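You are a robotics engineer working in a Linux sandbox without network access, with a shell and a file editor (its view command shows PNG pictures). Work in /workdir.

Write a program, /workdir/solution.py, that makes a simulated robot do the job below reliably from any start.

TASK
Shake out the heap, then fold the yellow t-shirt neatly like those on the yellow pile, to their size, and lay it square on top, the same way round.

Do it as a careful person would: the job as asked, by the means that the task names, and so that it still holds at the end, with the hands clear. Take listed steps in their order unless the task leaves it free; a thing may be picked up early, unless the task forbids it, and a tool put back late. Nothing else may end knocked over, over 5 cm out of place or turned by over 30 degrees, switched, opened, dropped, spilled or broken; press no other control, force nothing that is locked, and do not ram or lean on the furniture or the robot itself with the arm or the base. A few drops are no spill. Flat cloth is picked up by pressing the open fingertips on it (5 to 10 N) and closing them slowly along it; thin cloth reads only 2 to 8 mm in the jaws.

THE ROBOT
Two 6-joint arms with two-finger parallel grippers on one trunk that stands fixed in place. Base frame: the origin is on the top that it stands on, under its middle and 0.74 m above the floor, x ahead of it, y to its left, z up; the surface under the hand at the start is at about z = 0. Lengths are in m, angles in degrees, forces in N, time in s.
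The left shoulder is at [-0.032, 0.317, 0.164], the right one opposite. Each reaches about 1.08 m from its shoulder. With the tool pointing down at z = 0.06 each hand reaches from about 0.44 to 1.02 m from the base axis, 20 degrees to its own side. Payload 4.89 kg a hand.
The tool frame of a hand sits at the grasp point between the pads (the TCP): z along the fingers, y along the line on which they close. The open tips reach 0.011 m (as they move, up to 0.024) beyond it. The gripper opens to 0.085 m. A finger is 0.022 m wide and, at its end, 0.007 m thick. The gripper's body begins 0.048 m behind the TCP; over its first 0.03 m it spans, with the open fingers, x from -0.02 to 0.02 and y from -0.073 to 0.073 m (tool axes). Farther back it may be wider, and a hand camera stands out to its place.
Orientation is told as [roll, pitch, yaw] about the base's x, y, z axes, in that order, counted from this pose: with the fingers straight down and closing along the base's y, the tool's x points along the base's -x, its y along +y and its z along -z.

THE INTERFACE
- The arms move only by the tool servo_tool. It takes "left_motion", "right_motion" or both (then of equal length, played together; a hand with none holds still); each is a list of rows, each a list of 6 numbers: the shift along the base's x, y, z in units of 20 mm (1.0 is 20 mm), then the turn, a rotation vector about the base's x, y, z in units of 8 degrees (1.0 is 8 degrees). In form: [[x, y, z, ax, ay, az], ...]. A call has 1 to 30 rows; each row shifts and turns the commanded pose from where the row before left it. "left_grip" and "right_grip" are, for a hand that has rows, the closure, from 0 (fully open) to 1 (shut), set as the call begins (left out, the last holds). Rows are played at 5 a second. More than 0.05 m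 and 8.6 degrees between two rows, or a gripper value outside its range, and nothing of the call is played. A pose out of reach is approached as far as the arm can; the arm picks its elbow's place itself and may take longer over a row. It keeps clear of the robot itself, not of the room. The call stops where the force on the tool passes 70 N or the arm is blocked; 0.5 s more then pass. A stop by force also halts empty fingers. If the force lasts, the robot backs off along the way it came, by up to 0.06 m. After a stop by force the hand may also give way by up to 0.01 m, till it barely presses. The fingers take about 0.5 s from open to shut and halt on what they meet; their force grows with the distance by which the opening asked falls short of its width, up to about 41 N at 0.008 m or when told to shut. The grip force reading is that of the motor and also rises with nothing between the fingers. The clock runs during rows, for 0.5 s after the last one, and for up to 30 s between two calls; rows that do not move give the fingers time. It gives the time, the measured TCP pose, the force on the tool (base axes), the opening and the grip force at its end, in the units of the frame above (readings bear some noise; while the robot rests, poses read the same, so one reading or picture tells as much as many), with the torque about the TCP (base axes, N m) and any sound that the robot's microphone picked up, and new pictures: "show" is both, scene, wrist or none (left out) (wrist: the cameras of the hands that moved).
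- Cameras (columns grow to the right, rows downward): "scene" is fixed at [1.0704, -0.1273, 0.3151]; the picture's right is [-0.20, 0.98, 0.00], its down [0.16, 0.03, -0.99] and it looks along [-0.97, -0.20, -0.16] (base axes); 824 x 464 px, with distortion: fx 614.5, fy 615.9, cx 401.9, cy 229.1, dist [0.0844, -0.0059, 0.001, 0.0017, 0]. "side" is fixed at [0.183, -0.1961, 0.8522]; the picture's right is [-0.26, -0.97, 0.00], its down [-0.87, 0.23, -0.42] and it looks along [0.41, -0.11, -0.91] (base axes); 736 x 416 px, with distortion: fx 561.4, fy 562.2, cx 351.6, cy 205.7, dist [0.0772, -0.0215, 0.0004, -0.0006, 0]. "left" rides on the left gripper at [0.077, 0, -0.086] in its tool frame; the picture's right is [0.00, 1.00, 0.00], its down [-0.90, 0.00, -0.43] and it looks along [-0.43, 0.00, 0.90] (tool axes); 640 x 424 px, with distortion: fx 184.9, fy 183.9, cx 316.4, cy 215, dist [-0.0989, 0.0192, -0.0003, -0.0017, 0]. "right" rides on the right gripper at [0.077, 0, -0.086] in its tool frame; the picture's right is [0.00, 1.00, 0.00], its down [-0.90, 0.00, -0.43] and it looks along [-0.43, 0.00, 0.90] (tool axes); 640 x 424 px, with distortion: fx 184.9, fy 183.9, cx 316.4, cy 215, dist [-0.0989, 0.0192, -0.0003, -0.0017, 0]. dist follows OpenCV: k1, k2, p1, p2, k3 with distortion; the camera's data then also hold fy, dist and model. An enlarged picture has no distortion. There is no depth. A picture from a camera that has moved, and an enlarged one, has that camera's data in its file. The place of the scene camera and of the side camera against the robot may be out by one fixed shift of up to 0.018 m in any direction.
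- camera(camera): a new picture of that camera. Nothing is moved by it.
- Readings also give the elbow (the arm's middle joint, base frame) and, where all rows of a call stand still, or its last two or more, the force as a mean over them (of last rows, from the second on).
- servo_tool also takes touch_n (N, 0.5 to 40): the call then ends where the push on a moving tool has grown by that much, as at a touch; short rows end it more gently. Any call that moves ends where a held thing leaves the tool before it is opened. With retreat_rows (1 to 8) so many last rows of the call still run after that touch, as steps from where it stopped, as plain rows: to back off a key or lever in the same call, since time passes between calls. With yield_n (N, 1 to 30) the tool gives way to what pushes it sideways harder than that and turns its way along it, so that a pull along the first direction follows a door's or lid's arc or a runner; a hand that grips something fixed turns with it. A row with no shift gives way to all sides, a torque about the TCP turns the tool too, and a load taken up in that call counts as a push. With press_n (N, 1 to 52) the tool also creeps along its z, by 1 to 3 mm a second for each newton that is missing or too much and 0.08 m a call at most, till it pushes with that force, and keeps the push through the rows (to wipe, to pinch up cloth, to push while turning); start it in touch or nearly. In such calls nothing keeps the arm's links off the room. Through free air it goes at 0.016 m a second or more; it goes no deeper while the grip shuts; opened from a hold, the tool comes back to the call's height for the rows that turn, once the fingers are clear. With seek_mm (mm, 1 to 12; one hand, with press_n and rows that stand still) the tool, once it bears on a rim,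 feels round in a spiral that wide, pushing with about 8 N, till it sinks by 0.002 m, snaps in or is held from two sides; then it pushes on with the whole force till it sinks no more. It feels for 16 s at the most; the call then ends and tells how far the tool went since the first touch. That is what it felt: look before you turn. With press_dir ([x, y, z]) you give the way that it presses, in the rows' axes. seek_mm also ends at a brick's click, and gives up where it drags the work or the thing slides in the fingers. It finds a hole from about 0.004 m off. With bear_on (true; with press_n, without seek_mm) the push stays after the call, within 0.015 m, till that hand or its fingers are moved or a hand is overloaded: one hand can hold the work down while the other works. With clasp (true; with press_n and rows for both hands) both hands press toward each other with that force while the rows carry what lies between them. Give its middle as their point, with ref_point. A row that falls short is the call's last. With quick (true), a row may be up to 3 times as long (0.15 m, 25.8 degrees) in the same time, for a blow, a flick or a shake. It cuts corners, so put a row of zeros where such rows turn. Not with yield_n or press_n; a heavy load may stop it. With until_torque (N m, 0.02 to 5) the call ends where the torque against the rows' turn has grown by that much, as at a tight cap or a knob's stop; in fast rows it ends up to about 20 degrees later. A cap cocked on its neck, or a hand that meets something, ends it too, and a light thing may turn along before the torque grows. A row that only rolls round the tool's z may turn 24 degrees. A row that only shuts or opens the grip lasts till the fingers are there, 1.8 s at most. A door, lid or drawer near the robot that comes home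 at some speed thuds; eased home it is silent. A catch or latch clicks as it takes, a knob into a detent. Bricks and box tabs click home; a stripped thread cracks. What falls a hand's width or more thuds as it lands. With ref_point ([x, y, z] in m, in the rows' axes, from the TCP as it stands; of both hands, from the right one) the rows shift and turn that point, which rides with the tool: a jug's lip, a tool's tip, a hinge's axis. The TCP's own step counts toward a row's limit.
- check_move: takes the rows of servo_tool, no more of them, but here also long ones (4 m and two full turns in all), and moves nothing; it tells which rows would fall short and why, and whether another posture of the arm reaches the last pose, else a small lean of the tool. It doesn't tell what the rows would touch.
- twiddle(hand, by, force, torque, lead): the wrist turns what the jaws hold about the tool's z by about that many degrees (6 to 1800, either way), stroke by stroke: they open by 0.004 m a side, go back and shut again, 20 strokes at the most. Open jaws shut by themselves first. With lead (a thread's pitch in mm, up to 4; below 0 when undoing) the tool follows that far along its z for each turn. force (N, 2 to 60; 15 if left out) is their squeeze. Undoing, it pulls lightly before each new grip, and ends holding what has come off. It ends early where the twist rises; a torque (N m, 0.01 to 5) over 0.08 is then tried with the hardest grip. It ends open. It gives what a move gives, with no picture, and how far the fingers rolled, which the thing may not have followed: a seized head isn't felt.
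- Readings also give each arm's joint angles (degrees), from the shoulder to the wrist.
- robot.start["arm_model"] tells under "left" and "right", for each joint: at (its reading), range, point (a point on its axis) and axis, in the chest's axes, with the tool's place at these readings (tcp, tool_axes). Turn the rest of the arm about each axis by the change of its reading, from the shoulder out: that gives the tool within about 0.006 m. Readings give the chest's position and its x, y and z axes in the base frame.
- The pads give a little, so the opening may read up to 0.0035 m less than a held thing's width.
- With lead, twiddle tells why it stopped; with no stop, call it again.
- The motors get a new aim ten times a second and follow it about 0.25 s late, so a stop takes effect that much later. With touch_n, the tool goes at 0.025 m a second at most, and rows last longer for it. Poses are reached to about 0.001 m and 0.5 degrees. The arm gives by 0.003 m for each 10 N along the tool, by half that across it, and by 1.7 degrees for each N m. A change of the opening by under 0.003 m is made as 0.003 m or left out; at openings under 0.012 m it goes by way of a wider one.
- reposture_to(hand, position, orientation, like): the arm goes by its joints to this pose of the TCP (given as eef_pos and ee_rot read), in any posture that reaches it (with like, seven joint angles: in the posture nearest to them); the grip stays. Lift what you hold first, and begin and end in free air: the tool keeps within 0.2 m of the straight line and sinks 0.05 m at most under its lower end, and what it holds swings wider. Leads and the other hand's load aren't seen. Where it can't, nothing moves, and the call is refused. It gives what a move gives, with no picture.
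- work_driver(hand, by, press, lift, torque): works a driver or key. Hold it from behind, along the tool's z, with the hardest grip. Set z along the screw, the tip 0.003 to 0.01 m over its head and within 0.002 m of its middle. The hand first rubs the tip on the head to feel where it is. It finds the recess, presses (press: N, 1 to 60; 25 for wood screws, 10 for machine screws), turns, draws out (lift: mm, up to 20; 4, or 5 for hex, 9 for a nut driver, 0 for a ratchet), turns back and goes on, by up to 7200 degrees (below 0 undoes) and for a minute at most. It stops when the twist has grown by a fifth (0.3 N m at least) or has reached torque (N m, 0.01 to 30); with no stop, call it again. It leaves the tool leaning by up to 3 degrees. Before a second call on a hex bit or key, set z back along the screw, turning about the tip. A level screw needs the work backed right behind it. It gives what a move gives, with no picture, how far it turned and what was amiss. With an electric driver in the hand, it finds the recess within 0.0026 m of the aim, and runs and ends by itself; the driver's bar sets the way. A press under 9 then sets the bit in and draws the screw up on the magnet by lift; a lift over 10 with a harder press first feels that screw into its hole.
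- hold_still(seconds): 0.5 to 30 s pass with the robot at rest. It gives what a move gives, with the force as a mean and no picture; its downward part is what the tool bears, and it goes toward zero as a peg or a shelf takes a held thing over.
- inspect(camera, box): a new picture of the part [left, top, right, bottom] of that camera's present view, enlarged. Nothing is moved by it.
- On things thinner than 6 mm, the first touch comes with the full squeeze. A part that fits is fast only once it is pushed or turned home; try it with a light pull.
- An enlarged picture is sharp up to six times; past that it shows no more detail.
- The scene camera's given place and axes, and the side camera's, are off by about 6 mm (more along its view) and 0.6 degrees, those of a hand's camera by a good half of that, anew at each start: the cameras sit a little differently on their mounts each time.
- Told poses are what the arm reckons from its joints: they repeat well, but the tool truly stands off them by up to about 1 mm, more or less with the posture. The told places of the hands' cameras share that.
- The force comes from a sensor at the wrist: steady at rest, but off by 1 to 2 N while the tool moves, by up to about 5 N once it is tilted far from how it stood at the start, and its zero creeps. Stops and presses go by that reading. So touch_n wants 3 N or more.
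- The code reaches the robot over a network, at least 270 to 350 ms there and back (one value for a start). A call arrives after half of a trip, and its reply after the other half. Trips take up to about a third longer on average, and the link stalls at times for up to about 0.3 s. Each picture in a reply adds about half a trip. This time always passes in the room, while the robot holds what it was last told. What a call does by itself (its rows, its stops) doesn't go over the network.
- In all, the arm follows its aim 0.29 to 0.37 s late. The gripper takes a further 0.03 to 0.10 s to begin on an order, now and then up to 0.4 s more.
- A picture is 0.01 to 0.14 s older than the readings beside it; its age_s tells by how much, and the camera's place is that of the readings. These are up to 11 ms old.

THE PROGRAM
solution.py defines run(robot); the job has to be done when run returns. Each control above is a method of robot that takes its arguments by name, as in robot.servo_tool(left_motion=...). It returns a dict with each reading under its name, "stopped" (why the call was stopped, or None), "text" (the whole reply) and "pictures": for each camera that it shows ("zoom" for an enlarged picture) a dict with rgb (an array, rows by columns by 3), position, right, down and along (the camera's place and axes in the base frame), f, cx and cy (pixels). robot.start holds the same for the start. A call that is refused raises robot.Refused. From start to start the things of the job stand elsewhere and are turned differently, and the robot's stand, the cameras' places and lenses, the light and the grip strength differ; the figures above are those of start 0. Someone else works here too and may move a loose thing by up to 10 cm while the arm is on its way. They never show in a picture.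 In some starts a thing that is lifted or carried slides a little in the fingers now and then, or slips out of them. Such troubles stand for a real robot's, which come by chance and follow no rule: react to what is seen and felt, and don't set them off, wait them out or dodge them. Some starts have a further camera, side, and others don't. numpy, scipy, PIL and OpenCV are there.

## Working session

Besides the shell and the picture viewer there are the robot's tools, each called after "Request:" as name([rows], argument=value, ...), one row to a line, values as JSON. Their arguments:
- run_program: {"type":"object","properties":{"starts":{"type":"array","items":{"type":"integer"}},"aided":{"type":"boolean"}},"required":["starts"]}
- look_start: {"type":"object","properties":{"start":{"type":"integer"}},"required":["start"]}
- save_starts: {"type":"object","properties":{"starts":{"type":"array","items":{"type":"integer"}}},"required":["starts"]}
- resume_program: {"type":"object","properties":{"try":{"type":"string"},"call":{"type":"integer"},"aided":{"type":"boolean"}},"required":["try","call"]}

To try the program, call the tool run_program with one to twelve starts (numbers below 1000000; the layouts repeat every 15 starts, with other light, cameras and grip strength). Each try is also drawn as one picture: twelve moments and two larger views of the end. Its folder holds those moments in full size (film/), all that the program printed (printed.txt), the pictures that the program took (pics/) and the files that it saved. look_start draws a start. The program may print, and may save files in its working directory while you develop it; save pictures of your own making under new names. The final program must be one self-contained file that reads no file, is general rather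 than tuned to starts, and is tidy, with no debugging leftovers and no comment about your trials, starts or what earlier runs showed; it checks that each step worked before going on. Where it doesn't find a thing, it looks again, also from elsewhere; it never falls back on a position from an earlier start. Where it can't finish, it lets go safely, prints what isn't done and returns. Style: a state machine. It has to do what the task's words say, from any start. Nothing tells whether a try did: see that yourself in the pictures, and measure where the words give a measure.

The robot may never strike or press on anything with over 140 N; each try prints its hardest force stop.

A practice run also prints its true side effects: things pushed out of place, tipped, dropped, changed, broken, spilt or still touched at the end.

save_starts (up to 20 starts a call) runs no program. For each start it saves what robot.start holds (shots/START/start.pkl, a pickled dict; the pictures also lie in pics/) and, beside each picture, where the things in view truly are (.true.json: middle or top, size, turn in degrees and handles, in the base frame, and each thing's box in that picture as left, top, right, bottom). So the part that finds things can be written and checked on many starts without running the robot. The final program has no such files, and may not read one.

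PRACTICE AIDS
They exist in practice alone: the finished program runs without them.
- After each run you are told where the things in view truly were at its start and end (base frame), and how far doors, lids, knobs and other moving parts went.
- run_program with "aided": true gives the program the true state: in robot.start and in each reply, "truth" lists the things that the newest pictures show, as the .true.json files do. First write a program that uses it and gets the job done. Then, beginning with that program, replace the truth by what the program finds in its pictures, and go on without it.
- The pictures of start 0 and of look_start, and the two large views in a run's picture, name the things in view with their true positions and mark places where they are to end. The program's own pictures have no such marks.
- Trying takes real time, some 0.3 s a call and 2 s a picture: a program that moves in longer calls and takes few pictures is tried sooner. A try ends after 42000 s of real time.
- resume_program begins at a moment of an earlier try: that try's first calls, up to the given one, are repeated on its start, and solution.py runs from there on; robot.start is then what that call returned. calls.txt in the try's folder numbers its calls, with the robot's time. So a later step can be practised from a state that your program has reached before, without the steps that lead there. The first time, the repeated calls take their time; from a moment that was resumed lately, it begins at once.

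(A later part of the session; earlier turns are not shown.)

```bash
cd /workdir; cat src/lib3.py
```

```text
import itertools, math
import numpy as np, cv2
from scipy import ndimage
from scipy.spatial.transform import Rotation as Rot
HANDS=('left','right'); OTHER={'left':'right','right':'left'}; SIDE={'left':1.,'right':-1.}
DOWN=np.diag([-1.,1.,-1.]); UP=np.array([0,0,1.])
LOG=open('log.txt','w')
def log(*a): print(*a,file=LOG,flush=True)
norm=np.linalg.norm
def rot(roll=0,pitch=0,yaw=0): return Rot.from_euler('xyz',[roll,pitch,yaw],degrees=True).as_matrix()@DOWN
def unit(v): v=np.asarray(v,float); return v/max(norm(v),1e-9)
def at(p,z): return np.array([p[0],p[1],z],float)
def perp(d): return np.array([-d[1],d[0]])
def heading(d): return math.degrees(math.atan2(d[1],d[0]))
def way(a): return np.array([math.cos(math.radians(a)),math.sin(math.radians(a))])
def jaws(d): return rot(0,0,heading(d)-90)
def spin(a): return Rot.from_euler('z',a,degrees=True).as_matrix()
def lean(d,a):
    """Turn that moves the wrist towards d by the angle a."""
    return Rot.from_rotvec(at(perp(unit(d)),0)*a,degrees=True).as_matrix()
def tipz(w): return float(np.interp(w,[0,0.02,0.047,0.065,0.085],[0.024,0.0238,0.021,0.0175,0.011]))
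def project(p,P):
    d=np.asarray(P,float)-np.asarray(p['position'])
    z=d@np.asarray(p['along']); ok=z>1e-3; z=np.where(ok,z,1e-3)
    x=d@np.asarray(p['right'])/z; y=d@np.asarray(p['down'])/z
    if p.get('dist') is not None:
        r2=x*x+y*y; k1,k2,p1,p2,k3=p['dist']; ok&=r2<9
        s=1+k1*r2+k2*r2*r2+k3*r2**3
        x,y=x*s+2*p1*x*y+p2*(r2+2*x*x),y*s+p1*(r2+2*y*y)+2*p2*x*y
    return np.stack([np.where(ok,p['f']*x+p['cx'],-1e4),np.where(ok,p.get('fy',p['f'])*y+p['cy'],-1e4)],-1)
def chain(hand,p,R):
    m=np.array([1.,-SIDE[hand],1.]); p=p*m; x=R[:,:,0]*m; z=R[:,:,2]*m; y=np.cross(z,x)
    S=np.array([0.06,-0.42,0.164]); W3=p-0.242*z; d=W3-S; r=np.maximum(np.hypot(d[:,0],d[:,1]),0.1341)
    q1=np.arctan2(d[:,1],d[:,0])-np.arcsin(0.134/r); o=0*q1
    f=np.stack([np.cos(q1),np.sin(q1),o],1); n=np.stack([-f[:,1],f[:,0],o],1)
    a=np.cross(z,n); a/=np.maximum(norm(a,axis=1,keepdims=True),1e-6)
    W2=W3-0.1*a; W1=W2-0.134*n
    rho=((W1-S)*f).sum(1); h=(W1-S)[:,2]; L=np.hypot(rho,h)
    q3=np.arccos(np.clip((L*L-0.425**2-0.392**2)/(2*0.425*0.392),-1,1))
    q2=np.arctan2(rho,h)-np.arccos(np.clip((L*L+0.425**2-0.392**2)/(2*L*0.425),-1,1))
    E=S+0.425*(np.sin(q2)[:,None]*f+np.cos(q2)[:,None]*UP)
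    q4=q2+q3+np.arctan2(a[:,2],(a*f).sum(1)); q5=np.arccos(np.clip((z*n).sum(1),-1,1))
    q6=np.arctan2((y*a).sum(1),-(x*a).sum(1))
    S=S+0*n
    caps=[(S-0.12*UP,S+0.02*UP),(S+0.06*n,S+0.158*n),(S+0.138*n,E+0.138*n),(E+0.027*n,E+0.147*n),
          (E+0.007*n,W1+0.007*n),(W1-0.013*n,W1+0.134*n),(W2-0.01*a,W3+0.01*a),(W3-0.02*z,p-0.085*z),
          (p+0.045*x-0.105*z,p+0.08*x-0.095*z),(p-0.06*z-0.035*y,p-0.06*z+0.035*y),(p-0.012*y,p+0.012*y)]
    c=np.concatenate([u[:,None]+(v-u)[:,None]*np.linspace(0,1,k)[:,None] for (u,v),k in zip(caps,BALLS)],1)*m
    return np.degrees(np.stack([q1,q2,q3,q4,q5,q6],1)),L,c
BALLS=[3,3,8,3,8,4,3,5,2,3,2]
RADII=np.repeat([.06,.06,.05,.056,.04,.042,.042,.043,.024,.028,.016],BALLS)
MAST=np.array([[0,0,0.02],[0,0,0.07]]+[[-0.3*t,0,0.1+t] for t in np.arange(0,0.8,0.04)])[None],np.array([0.055]*2+[0.024]*20)
def gap(c1,r1,c2,r2):
    d=(c1*c1).sum(2)[:,:,None]+(c2*c2).sum(2)[:,None]-2*c1@c2.transpose(0,2,1)
    return (np.sqrt(np.maximum(d,0))-r1[:,None]-r2).min((1,2))
LEANS=np.array([(a,c) for a in range(-45,46,15) for c in range(-45,46,15) if math.hypot(a,c)<50])
LEANINGS=Rot.from_rotvec(np.c_[LEANS,0*LEANS[:,0]],degrees=True).as_matrix()
def pose(xy,z,R): return at(xy,z)-0.024*R[:,2],R
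def steps(frames,step,turn):
    """Poses between frames, for each hand that the first frame names; later frames may leave a hand out."""
    now={h:frames[0][h] for h in HANDS if h in frames[0]}; out={h:([p[None]],[R[None]]) for h,(p,R) in now.items()}
    for f in frames[1:]:
        d={}
        for h,(p,R) in now.items():
            q,S=f.get(h,(p,R)); d[h]=(q-p,Rot.from_matrix(S@R.T).as_rotvec(degrees=True))
        n=max(1,*(math.ceil(max(norm(a)/min(step,f.get('step',1)),norm(b)/turn)-1e-6) for a,b in d.values()))
        t=np.arange(1,n+1)[:,None]/n
        for h,(p,R) in now.items():
            out[h][0].append(p+t*d[h][0]); out[h][1].append(Rot.from_rotvec(t*d[h][1],degrees=True).as_matrix()@R)
            now[h]=(out[h][0][-1][-1],out[h][1][-1][-1])
    return {h:(np.concatenate(p),np.concatenate(R)) for h,(p,R) in out.items()}
class Bot:
    def __init__(s,robot):
        s.r=robot; s.last=robot.start; s.n=0; s.truth=None; s.pile=None; s.note(robot.start); s.cmd={}; s.sync()
        s.walls=[(np.array([1.,0]),0.74)]
    def sync(s,hands=HANDS):
        for h in hands: s.cmd[h]=(s.pos(h),s.R(h))
    def note(s,o):
        for t in o.get('truth',[]) or []:
            if t['name']=='yellow t-shirt': s.truth=t
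            if t['name'].startswith('folded') and t['centre'][2]>0.02: s.pile=t
    def pos(s,h): return np.array(s.last[h+'_eef_pos'])
    def R(s,h): return rot(*s.last[h+'_ee_rot'])
    def F(s,h): return np.array(s.last[h+'_force'])
    def width(s,h): return s.last[h+'_grip_width']
    def call(s,name,**k):
        o=getattr(s.r,name)(**k); s.n+=1; s.note(o)
        if 'left_eef_pos' in o: s.last=o
        L=s.last
        f=lambda h:f"{h[0]}={np.round(L[h+'_eef_pos'],3).tolist()} {np.round(L[h+'_ee_rot']).astype(int).tolist()} w={L[h+'_grip_width']} F={np.round(L[h+'_force']).astype(int).tolist()}"
        if name in('camera','inspect'): log(f"#{s.n} {name}")
        else: log(f"#{s.n} t={L['clock']} {(o.get('stopped') or '')[:60]} {f('left')} {f('right')}".replace(', ',','))
        return o
    def own(s,h,p,R):
        q,L,k=chain(h,p,R); m={}
        m['reach']=0.805-L
        m['joints']=0.003*np.min([160-q[:,2],65-abs(q[:,4]-90),165-abs(q[:,5]),q[:,3]+55,160-abs(q[:,0])],0)
        m['self']=gap(k[:,:14],RADII[:14],k[:,25:],RADII[25:])-0.05
        m['mast']=gap(k[:,6:],RADII[6:],*MAST)-0.02
        m['table']=(k[:,6:42,2]-RADII[6:42]).min(1)+0.01
        m['wall']=np.min([d-(k[:,9:,:2]@n+RADII[9:]).max(1) for n,d in s.walls],0)-0.015
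        return m,k,q
    def margins(s,frames):
        m={}; c={}
        for h,(p,R) in steps(frames,0.06,20).items():
            e,c[h],q=s.own(h,p,R); m.update({(h,k):v.min() for k,v in e.items()})
        if len(c)==2: m['arms']=gap(c['left'],RADII,c['right'],RADII).min()-0.012
        return m
    def margin(s,frames): return min(s.margins(frames).values())
    def ease(s,frames):
        """Leans the tools about their tips where the arms need the room; gives the cost and the new frames."""
        if s.margin(frames)>0.008: return 0.,frames
        now=frames[0]; dense=[now]
        for f in frames[1:]:
            st=steps([now,{h:f[h] for h in HANDS if h in f}],0.1,40)
            dense+=[{**f,**{h:(st[h][0][i],st[h][1][i]) for h in HANDS}} for i in range(1,len(st['left'][0]))]; now=dense[-1]
        size=norm(LEANS,axis=1); change=norm(LEANS[:,None]-LEANS,axis=2); change=1e-4*change+1e-5*change**2
        total=np.where(size[:,None]+size>0,9.,0); trail=[]
        for f in dense[1:]:
            pose={}; own={}; k={}
            for h in HANDS:
                p,R=f[h]; S=LEANINGS@R; pose[h]=(p+0.024*(R[:,2]-S[:,:,2]),S)
                m,k[h],_=s.own(h,*pose[h]); own[h]=np.min(list(m.values()),0)
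            m=np.minimum(own['left'][:,None],own['right'])
            a,b=(np.nonzero(own[h]>min(0,own[h].max()-0.01))[0] for h in HANDS); i,j=np.repeat(a,len(b)),np.tile(b,len(a))
            both=np.full(m.shape,-0.05); both[i,j]=gap(k['left'][i,14:],RADII[14:],k['right'][j,14:],RADII[14:])-0.012
            one=total[:,None,:]+change[:,:,None]; two=one.min(0)[:,:,None]+change
            trail.append((one.argmin(0),two.argmin(1),pose))
            total=two.min(1)+5e-5*(size[:,None]+size)+3*np.maximum(0.01-np.minimum(m,both),0)
        i,j=np.unravel_index(total.argmin(),total.shape); cost=total.min()
        for n in range(len(trail),0,-1):
            first,second,pose=trail[n-1]
            dense[n]={**dense[n],**{h:(pose[h][0][e],pose[h][1][e]) for h,e in zip(HANDS,(i,j))}}
            j=second[i,j]; i=first[i,j]
        return cost*0.1,dense
    def choose(s,options,tries=3):
        """The best of the options (cost, frames, ...), its tools leant as needed."""
        rated=sorted(((o[0]+max(0.01-s.margin(o[1]),0)+3*max(0.004-s.margin(o[1][:1]),0),i) for i,o in enumerate(options))); top=None
        for _,i in rated[:tries]:
            cost,frames=s.ease(options[i][1]); m=s.margin(frames); cost+=options[i][0]+(m<0)*(1-m)
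            if not top or cost<top[0]: top=(cost,frames,*options[i][2:])
            if frames is options[i][1]: break
        if top[0]>1: log('NO ROOM',{k:round(float(v),3) for k,v in s.margins(top[1]).items() if v<0})
        return top
    def best(s,options,enough=0.02):
        """The option (cost, frames, ...) with room to spare at the least cost."""
        top=None
        for o in sorted(options,key=lambda o:o[0]):
            if top and top[0]>=enough-o[0]: break
            m=s.margin(o[1]); v=min(m,enough)-o[0]-(m<0)
            if not top or v>top[0]: top=(v,m,o)
        if top[1]<0: log('NO ROOM',{k:round(v,3) for k,v in s.margins(top[2][1]).items() if v<0})
        return top[2]
    def play(s,rows,grip={},**k):
        N=len(next(iter(rows.values())))
        for j in range(0,N,30):
            a=dict(k)
            if j+30<N: a.pop('show',None)
            for h in rows:
                rr=np.array(rows[h][j:j+30],float)
                a[h+'_motion']=(rr/([0.02]*3+[8]*3)).tolist()
                if h in grip: a[h+'_grip']=1-grip[h]/0.085
                p,R=s.cmd[h]
                for r in rr: p=p+r[:3]; R=Rot.from_rotvec(r[3:],degrees=True).as_matrix()@R
                s.cmd[h]=(p,R)
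            o=s.call('servo_tool',**a)
            if o['stopped']: s.sync(); break
            if 'out of reach' in o['text']: log(o['text']); s.sync(); break
            for h in rows:
                if 'press_n' in k: s.cmd[h]=(s.pos(h)-s.F(h)*[0,0,0.0003],s.cmd[h][1])
                elif norm(s.F(h))<2.5 and norm(s.cmd[h][0]-s.pos(h))>0.004:
                    log('   drift',h,np.round(s.cmd[h][0]-s.pos(h),4)); s.sync([h])
        return o
    def go(s,frames,grip={},step=0.049,turn=8.5,**k):
        hands=[h for h in HANDS if h in grip or any(h in f for f in frames)]; rows={}
        for h,(p,R) in steps([{h:s.cmd[h] for h in hands}]+frames,step,turn).items():
            rows[h]=np.c_[np.diff(p,axis=0),Rot.from_matrix(R[1:]@R[:-1].transpose(0,2,1)).as_rotvec(degrees=True)]
        return s.play(rows,grip,**k)
    def rows(s,hands,rows,grip=None,**k):
        return s.play({h:[list(r)+[0]*(6-len(r)) for r in rows] for h in hands},{} if grip is None else dict.fromkeys(hands,grip),**k)
    def route(s,goal):
        """Frames that lead through free air to the goal."""
        now=dict(s.cmd); goal={**now,**goal}; options=[]
        def high(f,z): return {h:(at(p,max(p[2],z)),R) for h,(p,R) in f.items()}
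        a,b=high(now,0.1),high(goal,0.1)
        home={h:(np.array([0.42,0.28*SIDE[h],0.25]),rot()) for h in HANDS}
        mid={h:((a[h][0]+b[h][0])/2,rot(0,0,-30*SIDE[h])) for h in HANDS}
        vias=[[]]+[[{h:b[h]}] for h in HANDS]+[[mid]]+[[{h:mid[h],OTHER[h]:b[OTHER[h]]}] for h in HANDS]
        vias+=[[{h:home[h],OTHER[h]:b[OTHER[h]]}] for h in HANDS]+[[home]]+[[{h:home[h]},{OTHER[h]:b[OTHER[h]]}] for h in HANDS]
        for i,v in enumerate(vias): options.append((0.001*i,[a]+v+[b]))
        fr=s.best(options,0.005)[1]+[goal]; out=[]
        for f in fr:
            if any(norm(f[h][0]-now[h][0])+norm(f[h][1]-now[h][1])>1e-3 for h in f): out.append(f)
            now.update(f)
        return out
    def pinch(s,frame,hands,w=0.04,force=7):
        """frame: the poses with the shut tips on the cloth."""
        def over(dz): return {h:(frame[h][0]+frame[h][1][:,2]*(0.024-tipz(w))+UP*dz,frame[h][1]) for h in hands}
        s.go(s.route({**{h:frame[h] for h in HANDS},**over(0.05)})+[over(0.008),over(-0.0012)],dict.fromkeys(hands,w))
        for i in range(4):
            if all(3<s.F(h)[2]<14 for h in hands): break
            s.rows(hands,[[0,0,0]]*3,press_n=force)
        s.rows(hands,[[0,0,0]],0,press_n=force)
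        return [s.width(h) for h in hands]
    def release(s,hands,w=0.035):
        back=lambda a,b:{h:(s.cmd[h][0]-a*s.cmd[h][1][:,2]+b*UP,s.cmd[h][1]) for h in hands}
        s.go([{},{},back(0.018,0),back(0.035,0.025)],dict.fromkeys(hands,w))
    def stretch(s,far=0.08):
        d=unit(s.pos('left')-s.pos('right'))*0.005; n=int(far/0.01)
        s.play({h:[np.r_[d*SIDE[h],0,0,0]]*n for h in HANDS},touch_n=3.5)
    def shake(s,hands,v,n=2):
        v=np.array(v,float); s.rows(hands,[v/2]+[-v,v]*(n-1)+[-v,v/2],quick=True)
    def look(s,c,h=0.54,z=0.004):
        options=[]
        for e in HANDS:
            o=OTHER[e]
            for dy in (0.42,0.55):
                options.append((0.004*SIDE[e]*-np.sign(c[1])+0.01*dy,[{e:(np.array([c[0]+0.077-0.15*h,c[1],h-0.086]),rot()),o:(np.array([0.42,c[1]+dy*SIDE[o],0.25]),rot())}],e))
        _,(f,),e=s.best(options)
        s.go(s.route(f),{e:0.085})
        pic=s.call('inspect',camera=e,box=[130,10,502,256])['pictures']['zoom']
        if s.truth: log('   TRUTH',str({k:s.truth[k] for k in('own_corners','neck','lies_open','top_z') if k in s.truth}).replace(', ',','))
        return Top(pic,c,z=z)
```

```bash
cd /workdir; cat src/prim4.py; cat src/e11.py
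```

```text
def grips(points,closing,z):
    """All ways for the two hands to pinch two points: (cost, hands in the points' order, tool axes)."""
    for hs in (HANDS,HANDS[::-1]):
        if (points[0]-points[1])[1]*SIDE[hs[0]]<-0.6*norm(points[0]-points[1]): continue
        for flips in itertools.product((1,-1),repeat=2):
            Rs=[jaws(f*d) for f,d in zip(flips,closing)]
            yield 0.001*sum(norm(R-rot()) for R in Rs),hs,Rs
def swing(d,e,near=0): return (heading(e)-heading(d)-near+180)%360-180+near
def hang(b,points,closing,depth,lays,w=0.04,slack=0.02,give=0.06):
    """Holds the cloth up by two points, shakes it and lays it out. lays: (cost, end of the hands' middle, direction, side of the first point)."""
    P=points; l=norm(P[0]-P[1])-slack; options=[]
    for cost,hs,Rs in grips(P,closing,0.003):
        for c,end,d,sign in lays:
            e=sign*perp(d); a=swing(P[0]-P[1],e)
            if e[1]*SIDE[hs[0]]<-0.2 or abs(a)>130: continue
            def line(m,z,part=1,l=l): return {h:pose(m+s*l/2*(spin(a*(part-1))[:2,:2]@e),z,spin(a*part)@R) for h,s,R in zip(hs,(1,-1),Rs)}
            m0=(P[0]+P[1])/2; start=end-d*(depth+0.03); mid=end-d*depth*0.5
            fr=[line(m0,0.003,0,l+slack),line(m0,0.1,0),line((m0+mid)/2,depth*0.7,0.5),{**line(mid,depth+0.04),'top':1},line(start,depth+0.03),line(start,depth),line(end-0.03*d,0.025),line(end,0.008)]
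            options.append((cost+c,fr,hs,d,e))
    _,fr,hs,d,e=b.choose(options)
    ws=b.pinch(fr[0],hs,w)
    if min(ws)<0.001: b.release(hs); return False
    n=max(i for i,f in enumerate(fr) if 'top' in f)+1
    b.go(fr[1:n]); b.stretch(give); b.shake(HANDS,at(d,0)*0.1)
    more=(norm(b.pos('left')-b.pos('right'))-norm(fr[n-1]['left'][0]-fr[n-1]['right'][0])-0.012)/2
    b.go([{h:(f[h][0]+at(e,0)*s*more,f[h][1]) for h,s in zip(hs,(1,-1))} for f in fr[n:]])
    b.release(hs); return True
def fold(b,P,Q,w=0.035,z=0.003,tilt=35,force=7,high=0.8,land=0.012):
    """Pinches the points P across their way and lays them over to Q."""
    options=[]; ds=[unit(q-p) for p,q in zip(P,Q)]
    for cost,hs,Rs in grips(P,ds,z):
        fr=[{} for i in range(5)]
        for h,R,p,q,d in zip(hs,Rs,P,Q,ds):
            L=norm(q-p)/2
            for f,(t,up,part) in zip(fr,[(0,z,0),(0.2,z+0.012+0.35*L,0),(1,land+0.008+high*L,0.3),(1.75,land+0.01+0.3*L,0.8),(2,land,1)]):
                f[h]=pose(p+t*L*d,up,lean(d,tilt*part)@R)
        options.append((cost,fr,hs))
    _,fr,hs=b.choose(options)
    ws=b.pinch(fr[0],hs,w,force)
    b.go(fr[1:],step=0.03); b.release(hs,0.03)
    return ws
def carry(b,P,closing,d0,pile,by,length,w=0.045,z=0.012,force=9,tilt=50):
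    """P: corners of the packet; by: 'collar' or 'fold'; pile: frame with v from its collar end."""
    options=[]; l=norm(P[0]-P[1]); m0=(P[0]+P[1])/2; H=0.042
    d,end=(-pile.v,pile(0,0.05)) if by=='collar' else (pile.v,pile(0,0.205))
    a=swing(d0,d); e=unit(P[0]-P[1]); hangs=length-(0.045 if by=='collar' else 0.02); log('carry turn',a)
    for cost,hs,Rs in grips(P,closing,z):
        def line(m,z,part=1,t=0,step=1): return {'step':step,**{h:pose(m+s*l/2*(spin(a*part)[:2,:2]@e),z,lean(d,t)@spin(a*part)@R) for h,s,R in zip(hs,(1,-1),Rs)}}
        start=end-d*hangs; m1=m0+d0*hangs*0.8
        fr=[line(m0,z,0),line(m0+d0*0.01,z+0.04,0,0,0.02),line(m1,hangs+0.02,0,0,0.03),line(m1,H+hangs+0.06,0),{**line(start,H+hangs+0.05,1,0,0.03),'top':1},
            line(start,H+hangs+0.005,1,0,0.012),line(end-0.04*d,H+0.06,1,tilt*0.8,0.025),line(end,H+0.025,1,tilt,0.012)]
        options.append((cost,fr,hs))
    _,fr,hs=b.choose(options,4)
    ws=b.pinch(fr[0],hs,w,force); n=max(i for i,f in enumerate(fr) if 'top' in f)+1
    b.go(fr[1:n],show='both'); b.go(fr[n:],show='wrist'); b.release(hs,0.03)
    b.go([{h:(f[h][0]+UP*0.05,f[h][1]) for h in hs} for f in fr[:n:-1]])
X=np.array([1.,0]); C=np.array([0.46,0.10])
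def unheap(b,T,foot):
    m=T.middle; o=T.outline
    p=o[np.argmax(norm(o-m,axis=1)+0.3*(o-m)@unit(m-[0.06,0.42]))]; d=T.tip(p); p=p+d*0.016; options=[]
    for f in (1,-1):
        R=jaws(f*d); park=(np.array([0.42,-0.45,0.3]),rot())
        options.append((0.001*norm(R-rot()),[{'left':pose(p,0.003,R),'right':park},{'left':pose(p,0.2,R)},{'left':pose([0.46,0.36],0.53,rot()),'top':1},{'left':pose([0.46,0.36],0.45,rot())},{'left':pose([0.46,-0.1],0.01,rot())}]))
    _,fr=b.choose(options); n=max(i for i,f in enumerate(fr) if 'top' in f)+1
    if min(b.pinch(fr[0],['left'],0.047))<0.001: b.release(['left']); return
    b.go(fr[1:n]); b.shake(['left'],[0,0.12,0],3); b.go(fr[n:]); b.release(['left'])
    T=b.look(C); T.take(C,foot); o=T.outline
    p=o[np.argmin(o[:,1])]; q=o[np.argmax(norm(o-p,axis=1))]; ds=[T.tip(p),T.tip(q)]; log('line',p,q,norm(p-q))
    hang(b,[p+0.016*ds[0],q+0.016*ds[1]],ds,0.32,[(0,np.array([0.33,0.11]),-X,1)],0.047,0.01,0.12)
def run(robot):
    b=Bot(robot); c=np.array(b.truth['centre'][:2]); variant=VAR.get(round(c[0],3),0); log('variant',variant)
    foot=np.array([[0.262,-0.07],[0.262,-0.3],[0,-0.3],[0,-0.07]])
    T=b.look(c+[0.05,0],0.45); T.take(c,foot); unheap(b,T,foot)
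    for i in range(4):
        T=b.look(C); T.take(C,foot); (eh,H),(en,N)=T.match(HEM,HEM_SEAM),T.match(NECK,NECK_SEAM); g=T.green.sum(); rel=N.of(H.o)
        log('see',round(eh,4),round(en,4),rel.round(3),g,'hem dir',heading(H.v),'neck dir',heading(N.v))
        if eh<0.0045 and en<0.005 and abs(rel[0])<0.025 and rel[1]>0.405 and g<50: break
        if i==3: return
        if eh<0.0045:
            down=g<50; s=np.sign(H.u[1]); d=X*np.sign(H.v[0])*(1 if down else -1)
            hang(b,[H(s*0.141,-0.016),H(-s*0.141,-0.016)],[H.u,H.u],0.41,[(0,np.array([0.47,0.09])+0.195*d,d,d[0])])
        elif en<0.004:
            down=g<50; s=np.sign(N.u[1]); d=-X*np.sign(N.v[0])*(1 if down else -1)
            hang(b,[N(s*0.127,0.054),N(-s*0.127,0.054)],[N.u,N.u],0.375,[(0,np.array([0.47,0.09])+0.165*d,d,d[0])])
        else: unheap(b,T,foot)
    W=Frame(N.o,H.o-N.o); L=norm(H.o-N.o); hw=0.088; w=0.035
    for s in (1,-1):
        uv=W.of(T.outline)*[s,1]; k=np.argmax(np.where((uv[:,1]>0.06)&(uv[:,1]<0.2),uv[:,0]-0.3*abs(uv[:,1]-0.11),-1)); v=uv[k,1]+0.012*(uv[k,0]>0.21)
        G=[(T.rim(W(0,v),s*W.u)-0.014,v),(T.rim(W(0,L-0.02),s*W.u)-0.012,L-0.02)]; log('side',G)
        log(fold(b,[W(s*u,v) for u,v in G],[W(s*(2*hw+0.008+w-u),v) for u,v in G],w))
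        T=b.look(C); T.take(C,foot)
        e,N=min((T.settle(COLLAR,Frame(W(s*du,0),W.v)) for du in (0,0.015,0.03)),key=lambda f:f[0]); W=Frame(N.o,W.v); L=T.rim(W(0,0.3),W.v)+0.3
        log('strip',round(e,4),L,[(round(T.rim(W(0,v),W.u),3),round(T.rim(W(0,v),-W.u),3)) for v in (0.05,0.13,0.22,0.31,0.4)])
    G=[s*(T.rim(W(0,L-0.03),s*W.u)-0.022) for s in (1,-1)]
    log(fold(b,[W(u,L-0.013) for u in G],[W(s*0.068,2*0.222+0.012+0.04-(L-0.013)) for s in (1,-1)],0.04,0.006,25,8,land=0.02))
    T=b.look(C,z=0.012); T.take(C,foot); e,N=T.settle(COLLAR,Frame(W(0,0.015),W.v)); W=Frame(N.o,W.v); L=T.rim(W(0,0.1),W.v)+0.1
    log('packet',round(e,4),L,[(round(T.rim(W(0,v),W.u),3),round(T.rim(W(0,v),-W.u),3)) for v in (0.05,0.1,0.15,0.2)])
    pc=np.array(b.pile['centre'][:2]); pv=-way(b.pile['yaw']+90); pile=Frame(pc-pv*0.1145,pv)
    if variant%2: carry(b,[W(s*(T.rim(W(0,L-0.03),s*W.u)-0.02),L-0.016) for s in (1,-1)],[W.v,W.v],-W.v,pile,'fold',L,tilt=0)
    else: carry(b,[W(s*(T.rim(W(0,0.06),s*W.u)-0.02),0.042) for s in (1,-1)],[W.v,W.v],W.v,pile,'collar',L)
    b.look(pc+[0.03,0],0.4,0.05)
VAR={0.374:0,0.375:1,0.379:2,0.386:3,0.39:4,0.409:5,0.323:6,0.292:7,0.282:8,0.276:9,0.269:10,0.275:11}
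```

```bash
cd /workdir; cat src/e13.py; cat tools/dry.py; cat /tmp/d.py; cat /tmp/s2.py; cat src/see.py
```

```text
X=np.array([1.,0]); C=np.array([0.46,0.10])
def shift(b,P,closing,path,w,z,force,tries=4,show=None):
    """path: (middle, height, turn, lean direction, lean, step, narrowing)"""
    options=[]; l=norm(P[0]-P[1]); e=unit(P[0]-P[1]); m0=(P[0]+P[1])/2
    for cost,hs,Rs in grips(P,closing,z):
        fr=[{'step':st,**{h:pose(m+s*(l-less)/2*(spin(a)[:2,:2]@e),up,lean(d,t)@spin(a)@R) for h,s,R in zip(hs,(1,-1),Rs)}} for m,up,a,d,t,st,less in [(m0,z,0,X,0,1,0)]+path]
        options.append((cost,fr,hs))
    _,fr,hs=b.choose(options,tries)
    ws=b.pinch(fr[0],hs,w,force); log('widths',ws)
    n=len(fr)*6//10
    b.go(fr[1:n],show='wrist'); b.go(fr[n:],show='wrist'); b.release(hs,0.03)
    b.go([{h:(f[h][0]+UP*0.06,f[h][1]) for h in hs} for f in fr[:-4:-1]])
def sides(T,W,vs): return [(round(float(T.rim(W(0,v),W.u)),3),round(float(T.rim(W(0,v),-W.u)),3)) for v in vs]
def run(robot):
    b=Bot(robot); t=robot.start['clock']; log('clock',t)
    (px,py,pa),mode,alongu=min(VAR.items(),key=lambda k:abs(k[0]-t))[1]
    pc=np.array([px,py]); pv=-way(pa+90); pile=Frame(pc-pv*0.1145,pv); H=0.042
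    foot=np.array([[0.262,-0.07],[0.262,-0.3],[0,-0.3],[0,-0.07]])
    T=b.look(C); T.take(C,foot)
    o=T.outline; x0=o[:,0].min(); y0=o[o[:,0]<x0+0.05][:,1].mean()
    e,N=min((T.settle(COLLAR,Frame([x0,y0+dy],X)) for dy in (-0.01,0,0.01)),key=lambda f:f[0])
    far=o[o[:,0]>o[:,0].max()-0.04]; W=Frame(N.o,np.array([far[:,0].max(),(far[:,1].min()+far[:,1].max())/2])-N.o); L=T.rim(W(0,0.1),W.v,0.4)+0.1
    log('strip',e,L,sides(T,W,(0.05,0.13,0.2)))
    if mode=='B':
        P=[W(s*(T.rim(W(0,0.05),s*W.u)-0.022),0.04) for s in (1,-1)]; m=W.of((P[0]+P[1])/2)[0]; d=W.v; tilt=50
        less=0.02 if alongu else 0; Q=0.195 if alongu else 0.177
        path=[(W(m,0.04),0.04,0,d,0,0.02,less),(W(m,-0.08),0.17,0,d,0,0.025,less),(W(m,0.01),0.175,0,d,0.3*tilt,0.025,less),(W(m,0.11),0.11,0,d,0.8*tilt,0.025,less),(W(m,Q),0.025,0,d,tilt,0.015,less)]
        shift(b,P,[W.u]*2 if alongu else [W.v]*2,path,0.04,0.005,8)
        T=b.look(C,z=0.015); T.take(C,foot)
        L=T.rim(W(0,0.15),W.v)+0.15; e,N=T.settle(COLLAR,Frame(W(0,L+0.01),-W.v)); W=Frame(W(W.of(N.o)[0],max(L,W.of(N.o)[1])),-W.v); L=T.rim(W(0,0.1),W.v)+0.1
        log('packet',e,L,sides(T,W,(0.05,0.1,0.15,0.2)))
    if mode in 'BA':
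        P=[W(s*(T.rim(W(0,L-0.03),s*W.u)-(0.014 if alongu else 0.022)),L-(0.02 if alongu else 0.014)) for s in (1,-1)]; m=(P[0]+P[1])/2; d=pile.v
        a=swing(W.v if mode=='B' else -W.v,d); less=0.02 if alongu else 0; hangs=L-(0.02 if alongu else 0.034); log('turn',a)
        path=[(m,0.05,0,d,0,0.02,less),(m-W.v*0.12,hangs,0,d,0,0.03,less),(m-W.v*0.12,H+hangs+0.04,0,d,0,0.03,less),(pile(0,-0.06),H+hangs+0.03,a,d,0,0.03,less),
              (pile(0,-0.04),H+hangs-0.005,a,d,0,0.012,less),(pile(0,0.04),H+hangs-0.035,a,d,0,0.02,less),(pile(0,hangs-0.04),H+0.06,a,d,0,0.02,less),(pile(0,hangs),H+0.018,a,d,0,0.012,less)]
        shift(b,P,[W.u]*2 if alongu else [W.v]*2,path,0.04,0.01,9)
    b.look(pc+[0.03,0],0.4,0.05)
VAR={131.9:((0.143,-0.185,-84),'B',0),169.3:((0.131,-0.193,-93),'B',1),179.4:((0.137,-0.176,-91),'A',0)}
# kinematic stand-in for the robot: checks row limits and plans
import numpy as np,os,sys,time
from scipy.spatial.transform import Rotation as Rot
class Dry:
    def __init__(s,l,r,truths):
        s.p={'left':np.array(l,float),'right':np.array(r,float)}; s.R={h:np.eye(3) for h in s.p}; s.w=dict.fromkeys(s.p,0.085); s.t=0; s.truths=truths; s.i=0; s.start=s.o()
    def o(s,stop=None):
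        o={'clock':round(s.t,1),'stopped':stop,'text':'','truth':s.truths[min(s.i,len(s.truths)-1)],'pictures':{'zoom':None}}
        for h in s.p:
            o[h+'_eef_pos']=s.p[h].tolist(); o[h+'_ee_rot']=Rot.from_matrix(s.R[h]).as_euler('xyz',degrees=True).tolist(); o[h+'_force']=[0,0,6 if s.p[h][2]<0.04 else 0]; o[h+'_grip_width']=max(s.w[h],0.003)
        return o
    def servo_tool(s,**k):
        for h in s.p:
            rr=k.get(h+'_motion') or []; assert len(rr)<=30; n=0
            if h+'_grip' in k: s.w[h]=0.085*(1-k[h+'_grip'])
            for r in rr[:3] if 'touch_n' in k else rr:
                r=np.array(r); m=3 if k.get('quick') else 1
                assert np.linalg.norm(r[:3])*0.02<=0.05*m and np.linalg.norm(r[3:])*8<=8.6*m,r
                s.p[h]=s.p[h]+r[:3]*0.02; s.R[h]=Rot.from_rotvec(r[3:]*8,degrees=True).as_matrix()@s.R[h]
        s.t+=1.1+0.2*max(len(k.get(h+'_motion') or []) for h in s.p)
        return s.o('touch' if 'touch_n' in k else None)
    def inspect(s,**k): s.i+=1; s.t+=.45; return s.o()
def tee(k): return [{'name':'yellow t-shirt','own_corners':[list(p)+[0] for p in k[:4]],'neck':list(k[4])+[0]}]
import sys,glob; sys.path.insert(0,'tools'); sys.path.insert(0,'.')
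from dry import *
from geo import loadpic
import solution as S
class D(Dry):
    def inspect(s,**k):
        o=s.o(); o['pictures']={'zoom':loadpic(s.pics.pop(0))}; return o
z=lambda r:sorted(glob.glob(f'runs/{r}/pics/*_zoom.png'))
for t,p in ((131.9,z('015_start11')[-3:]),(169.3,z('015_start9')[-3:]),(179.4,z('015_start14')[-2:])):
    r=D([0.455,0.1,0.454],[0.42,-0.32,0.25],[[]]); r.pics=p; r.t=t; r.start=r.o()
    S.run(r)
import sys,glob,re,time;sys.path.insert(0,'tools')
from geo import loadpic
def log(*a): out.append(a)
exec(''.join(open(f'prog/{n}.py').read() for n in ('a_geo','b_room','d_see')))
for d in sorted(glob.glob('runs/01[67]_*')):
    out=[]; t=time.time()
    fs=[f for f in sorted(glob.glob(f'{d}/pics/*.png')) if 'zoom' not in f and not f.split('/')[-1].startswith('000')][:4]
    pics=[loadpic(f) for f in fs]; room=Room(); room.edges=find_table(pics)
    cl=find_cloths(pics,room)
    print(d[5:],' | '.join(f"{heading(a[1]):.0f} {a[2]} {a[3]} {'W' if e.wall else '-'}" for a,e in zip(out,room.edges)))
    m=re.search(r"'centre': \[(.*?)\].*?'yaw': ([-\d.]+)",open(d+'/log.txt').read().split('PILE')[1].split('TEE')[0])
    s=f"    {[(c.middle.round(2).tolist(),round(c.squareness(),2)) for c in cl]}"
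    zs=[loadpic(f) for f in sorted(glob.glob(f'{d}/pics/*_zoom.png'))]
    if zs:
        c=np.array(eval(m[1]))[:2]; F=Frame(c+way(float(m[2])+90)*0.1145,-way(float(m[2])+90))
        h=print_height(pics+zs[:1],cl[0].middle); C=View(zs[0],c,0.042,0.25).cloth_near(c); P=read_pile(C)
        s+=f" h={h and round(h,3)} sq={C.squareness():.2f} pr={C.print_shown:.2f} cup={F.of(C.print.mean(0)).round(3)} "+(f"o={F.of(P.frame.o).round(3)} end={F.of(P.frame(0,P.length)).round(3)} a={swing(F.v,P.frame.v):.1f} w={P.width:.3f} l={P.length:.3f}" if P else 'NONE')
    print(s,f'{time.time()-t:.1f}s')
class Top:
    """A picture redrawn as a map of the plane at height z."""
    def __init__(s,pic,c,half=0.42,z=0.004,res=0.002):
        n=int(2*half/res); s.res=res; s.o=np.array(c[:2],float)+half
        s.xy=s.world(np.stack(np.meshgrid(np.arange(n),np.arange(n)),-1))
        uv=project(pic,np.dstack([s.xy,np.full((n,n),z)])).astype(np.float32)
        s.rgb=cv2.remap(pic['rgb'],uv[...,0],uv[...,1],cv2.INTER_LINEAR)
        s.f=f=cv2.GaussianBlur(s.rgb,(0,0),0.6).astype(np.float32); m=f[...,:2].max(-1)
        s.yellow=((m-f[...,2])>0.48*m)&(m>30)
    def world(s,px): return s.o-np.asarray(px,float)[...,::-1]*s.res
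    def pixel(s,xy): return ((s.o-np.asarray(xy,float)[...,:2])/s.res)[...,::-1]
    def read(s,layer,xy):
        px=s.pixel(xy); return ndimage.map_coordinates(layer,[px[...,1],px[...,0]],order=1,mode='nearest')
    def take(s,near,without=None):
        """Singles out the piece of cloth nearest to a point."""
        m=s.yellow.astype(np.uint8)
        if without is not None: cv2.fillPoly(m,[np.int32(s.pixel(without))],0)
        m=cv2.morphologyEx(m,cv2.MORPH_OPEN,np.ones((3,3)))
        cs=[c for c in cv2.findContours(m,cv2.RETR_EXTERNAL,cv2.CHAIN_APPROX_NONE)[0] if cv2.contourArea(c)*s.res**2>0.006]
        if not cs: return False
        c=max(cs,key=lambda c:cv2.pointPolygonTest(c,tuple(map(float,s.pixel(near))),True))
        s.mask=cv2.drawContours(np.zeros_like(m),[c],0,1,-1)>0
        s.outline=s.world(c[:,0]); s.middle=s.xy[s.mask].mean(0); s.area=s.mask.sum()*s.res**2
        d=ndimage.distance_transform_edt
        s.depth=cv2.GaussianBlur(np.where(s.mask,d(s.mask)-0.5,0.5-d(~s.mask)),(0,0),1)*s.res
        ratio=s.f[...,1]/(s.f[...,0]+1); s.green=(ratio>1.35*np.median(ratio[s.mask]))&(s.depth>0.003)
        g=np.log(s.f[...,:2].sum(-1)+10); s.seams=cv2.GaussianBlur(g,(0,0),3)-cv2.GaussianBlur(g,(0,0),0.7)
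        return True
    def inward(s,xy,r=0.004):
        e=np.eye(2)*r; g=np.stack([s.read(s.depth,xy+a)-s.read(s.depth,xy-a) for a in e],-1)
        return g/np.maximum(norm(g,axis=-1,keepdims=True),1e-9)
    def match(s,part,seam):
        """Lays a piece of the shirt's outline (u across, v down) on the cloth's; gives misfit and frame."""
        pts,nrm=part; P=s.outline[::3]; N=s.inward(P,0.012); found=[]
        for k in (len(pts)//6,len(pts)//2,-len(pts)//6):
            a=np.arctan2(N[:,1],N[:,0])-math.atan2(nrm[k,1],nrm[k,0])
            M=np.stack([np.stack([np.cos(a),np.sin(a)],-1),np.stack([-np.sin(a),np.cos(a)],-1)],1)
            O=P-pts[k]@M; X=pts@M+O[:,None]; V=nrm@M
            e=np.minimum(abs(s.read(s.depth,X+0.008*V)-0.008),0.02).mean(1)+np.minimum(abs(s.read(s.depth,X-0.008*V)+0.008),0.02).mean(1)
            found+=[(e[i],O[i],M[i]) for i in np.argsort(e)[:3]]
        fits=[s.settle(part,Frame(O,M[1])) for _,O,M in found]
        return min(((e+0.004*np.clip(1-s.seam(W,seam)/0.025,0,1),W) for e,W in fits),key=lambda f:f[0])
    def seam(s,W,line): return max(s.read(s.seams,W(line[:,0],line[:,1]+dv)).mean() for dv in np.arange(-0.008,0.009,0.002))
    def settle(s,part,W):
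        pts,nrm=part; O,M=W.o,np.array([W.u,W.v])
        for i in range(12):
            X=pts@M+O; d=s.read(s.depth,X); g=s.inward(X); c=X.mean(0); w=1/np.sqrt(1+(d/0.005)**2)
            J=np.c_[g,(X-c)[:,0]*g[:,1]-(X-c)[:,1]*g[:,0]]*w[:,None]
            t=np.linalg.solve(J.T@J+np.diag([1e-2,1e-2,1e-4]),-J.T@(d*w)); S=spin(math.degrees(t[2]))[:2,:2].T
            M=M@S; O=(O-c)@S+c+t[:2]
        X=pts@M+O
        return np.minimum(abs(s.read(s.depth,X)),0.02).mean()+0.01*(1-(s.inward(X)*(nrm@M)).sum(1)).mean(),Frame(O,M[1])
    def rim(s,start,d,far=0.3):
        """How far the cloth reaches from a point along d."""
        t=np.arange(0,far,0.001); inside=np.nonzero(s.read(s.depth,start+t[:,None]*d)>0)[0]
        return t[inside[-1]] if len(inside) else 0.
    def tip(s,p,r=0.035):
        near=s.xy[s.mask]; near=near[norm(near-p,axis=1)<r]
        return unit(near.mean(0)-p)
class Frame:
    """Shirt coordinates on the table: u across, v from the collar toward the hem."""
    def __init__(s,origin,down): s.o=np.asarray(origin,float); s.v=unit(down); s.u=-perp(s.v)
    def __call__(s,u,v): return s.o+np.multiply.outer(u,s.u)+np.multiply.outer(v,s.v)
    def of(s,xy): return (np.asarray(xy)-s.o)@np.array([s.u,s.v]).T
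def edge(half,down):
    """Points and inward normals along a mirrored polyline."""
    p=np.array([(-u,v) for u,v in half[::-1]]+half); pts=[]; nrm=[]
    for a,b in zip(p,p[1:]):
        n=round(norm(b-a)/0.008)
        pts+=[a+(b-a)*(i+0.5)/n for i in range(n)]; nrm+=[perp(unit(b-a))*down]*n
    return np.array(pts),np.array(nrm)
HEM=edge([(0.157,0),(0.159,-0.12)],-1)
HEM_SEAM=np.array([(u,-0.018) for u in np.linspace(-0.13,0.13,40)])
NECK_SEAM=np.array([(u,0.031-4.2*u*u) for u in np.linspace(-0.05,0.05,25)])
COLLAR=edge([(0.025,0.011),(0.053,0),(0.06,0.013),(0.08,0.021)],1)
NECK=edge([(0.025,0.011),(0.053,0),(0.06,0.013),(0.138,0.044)],1)
```

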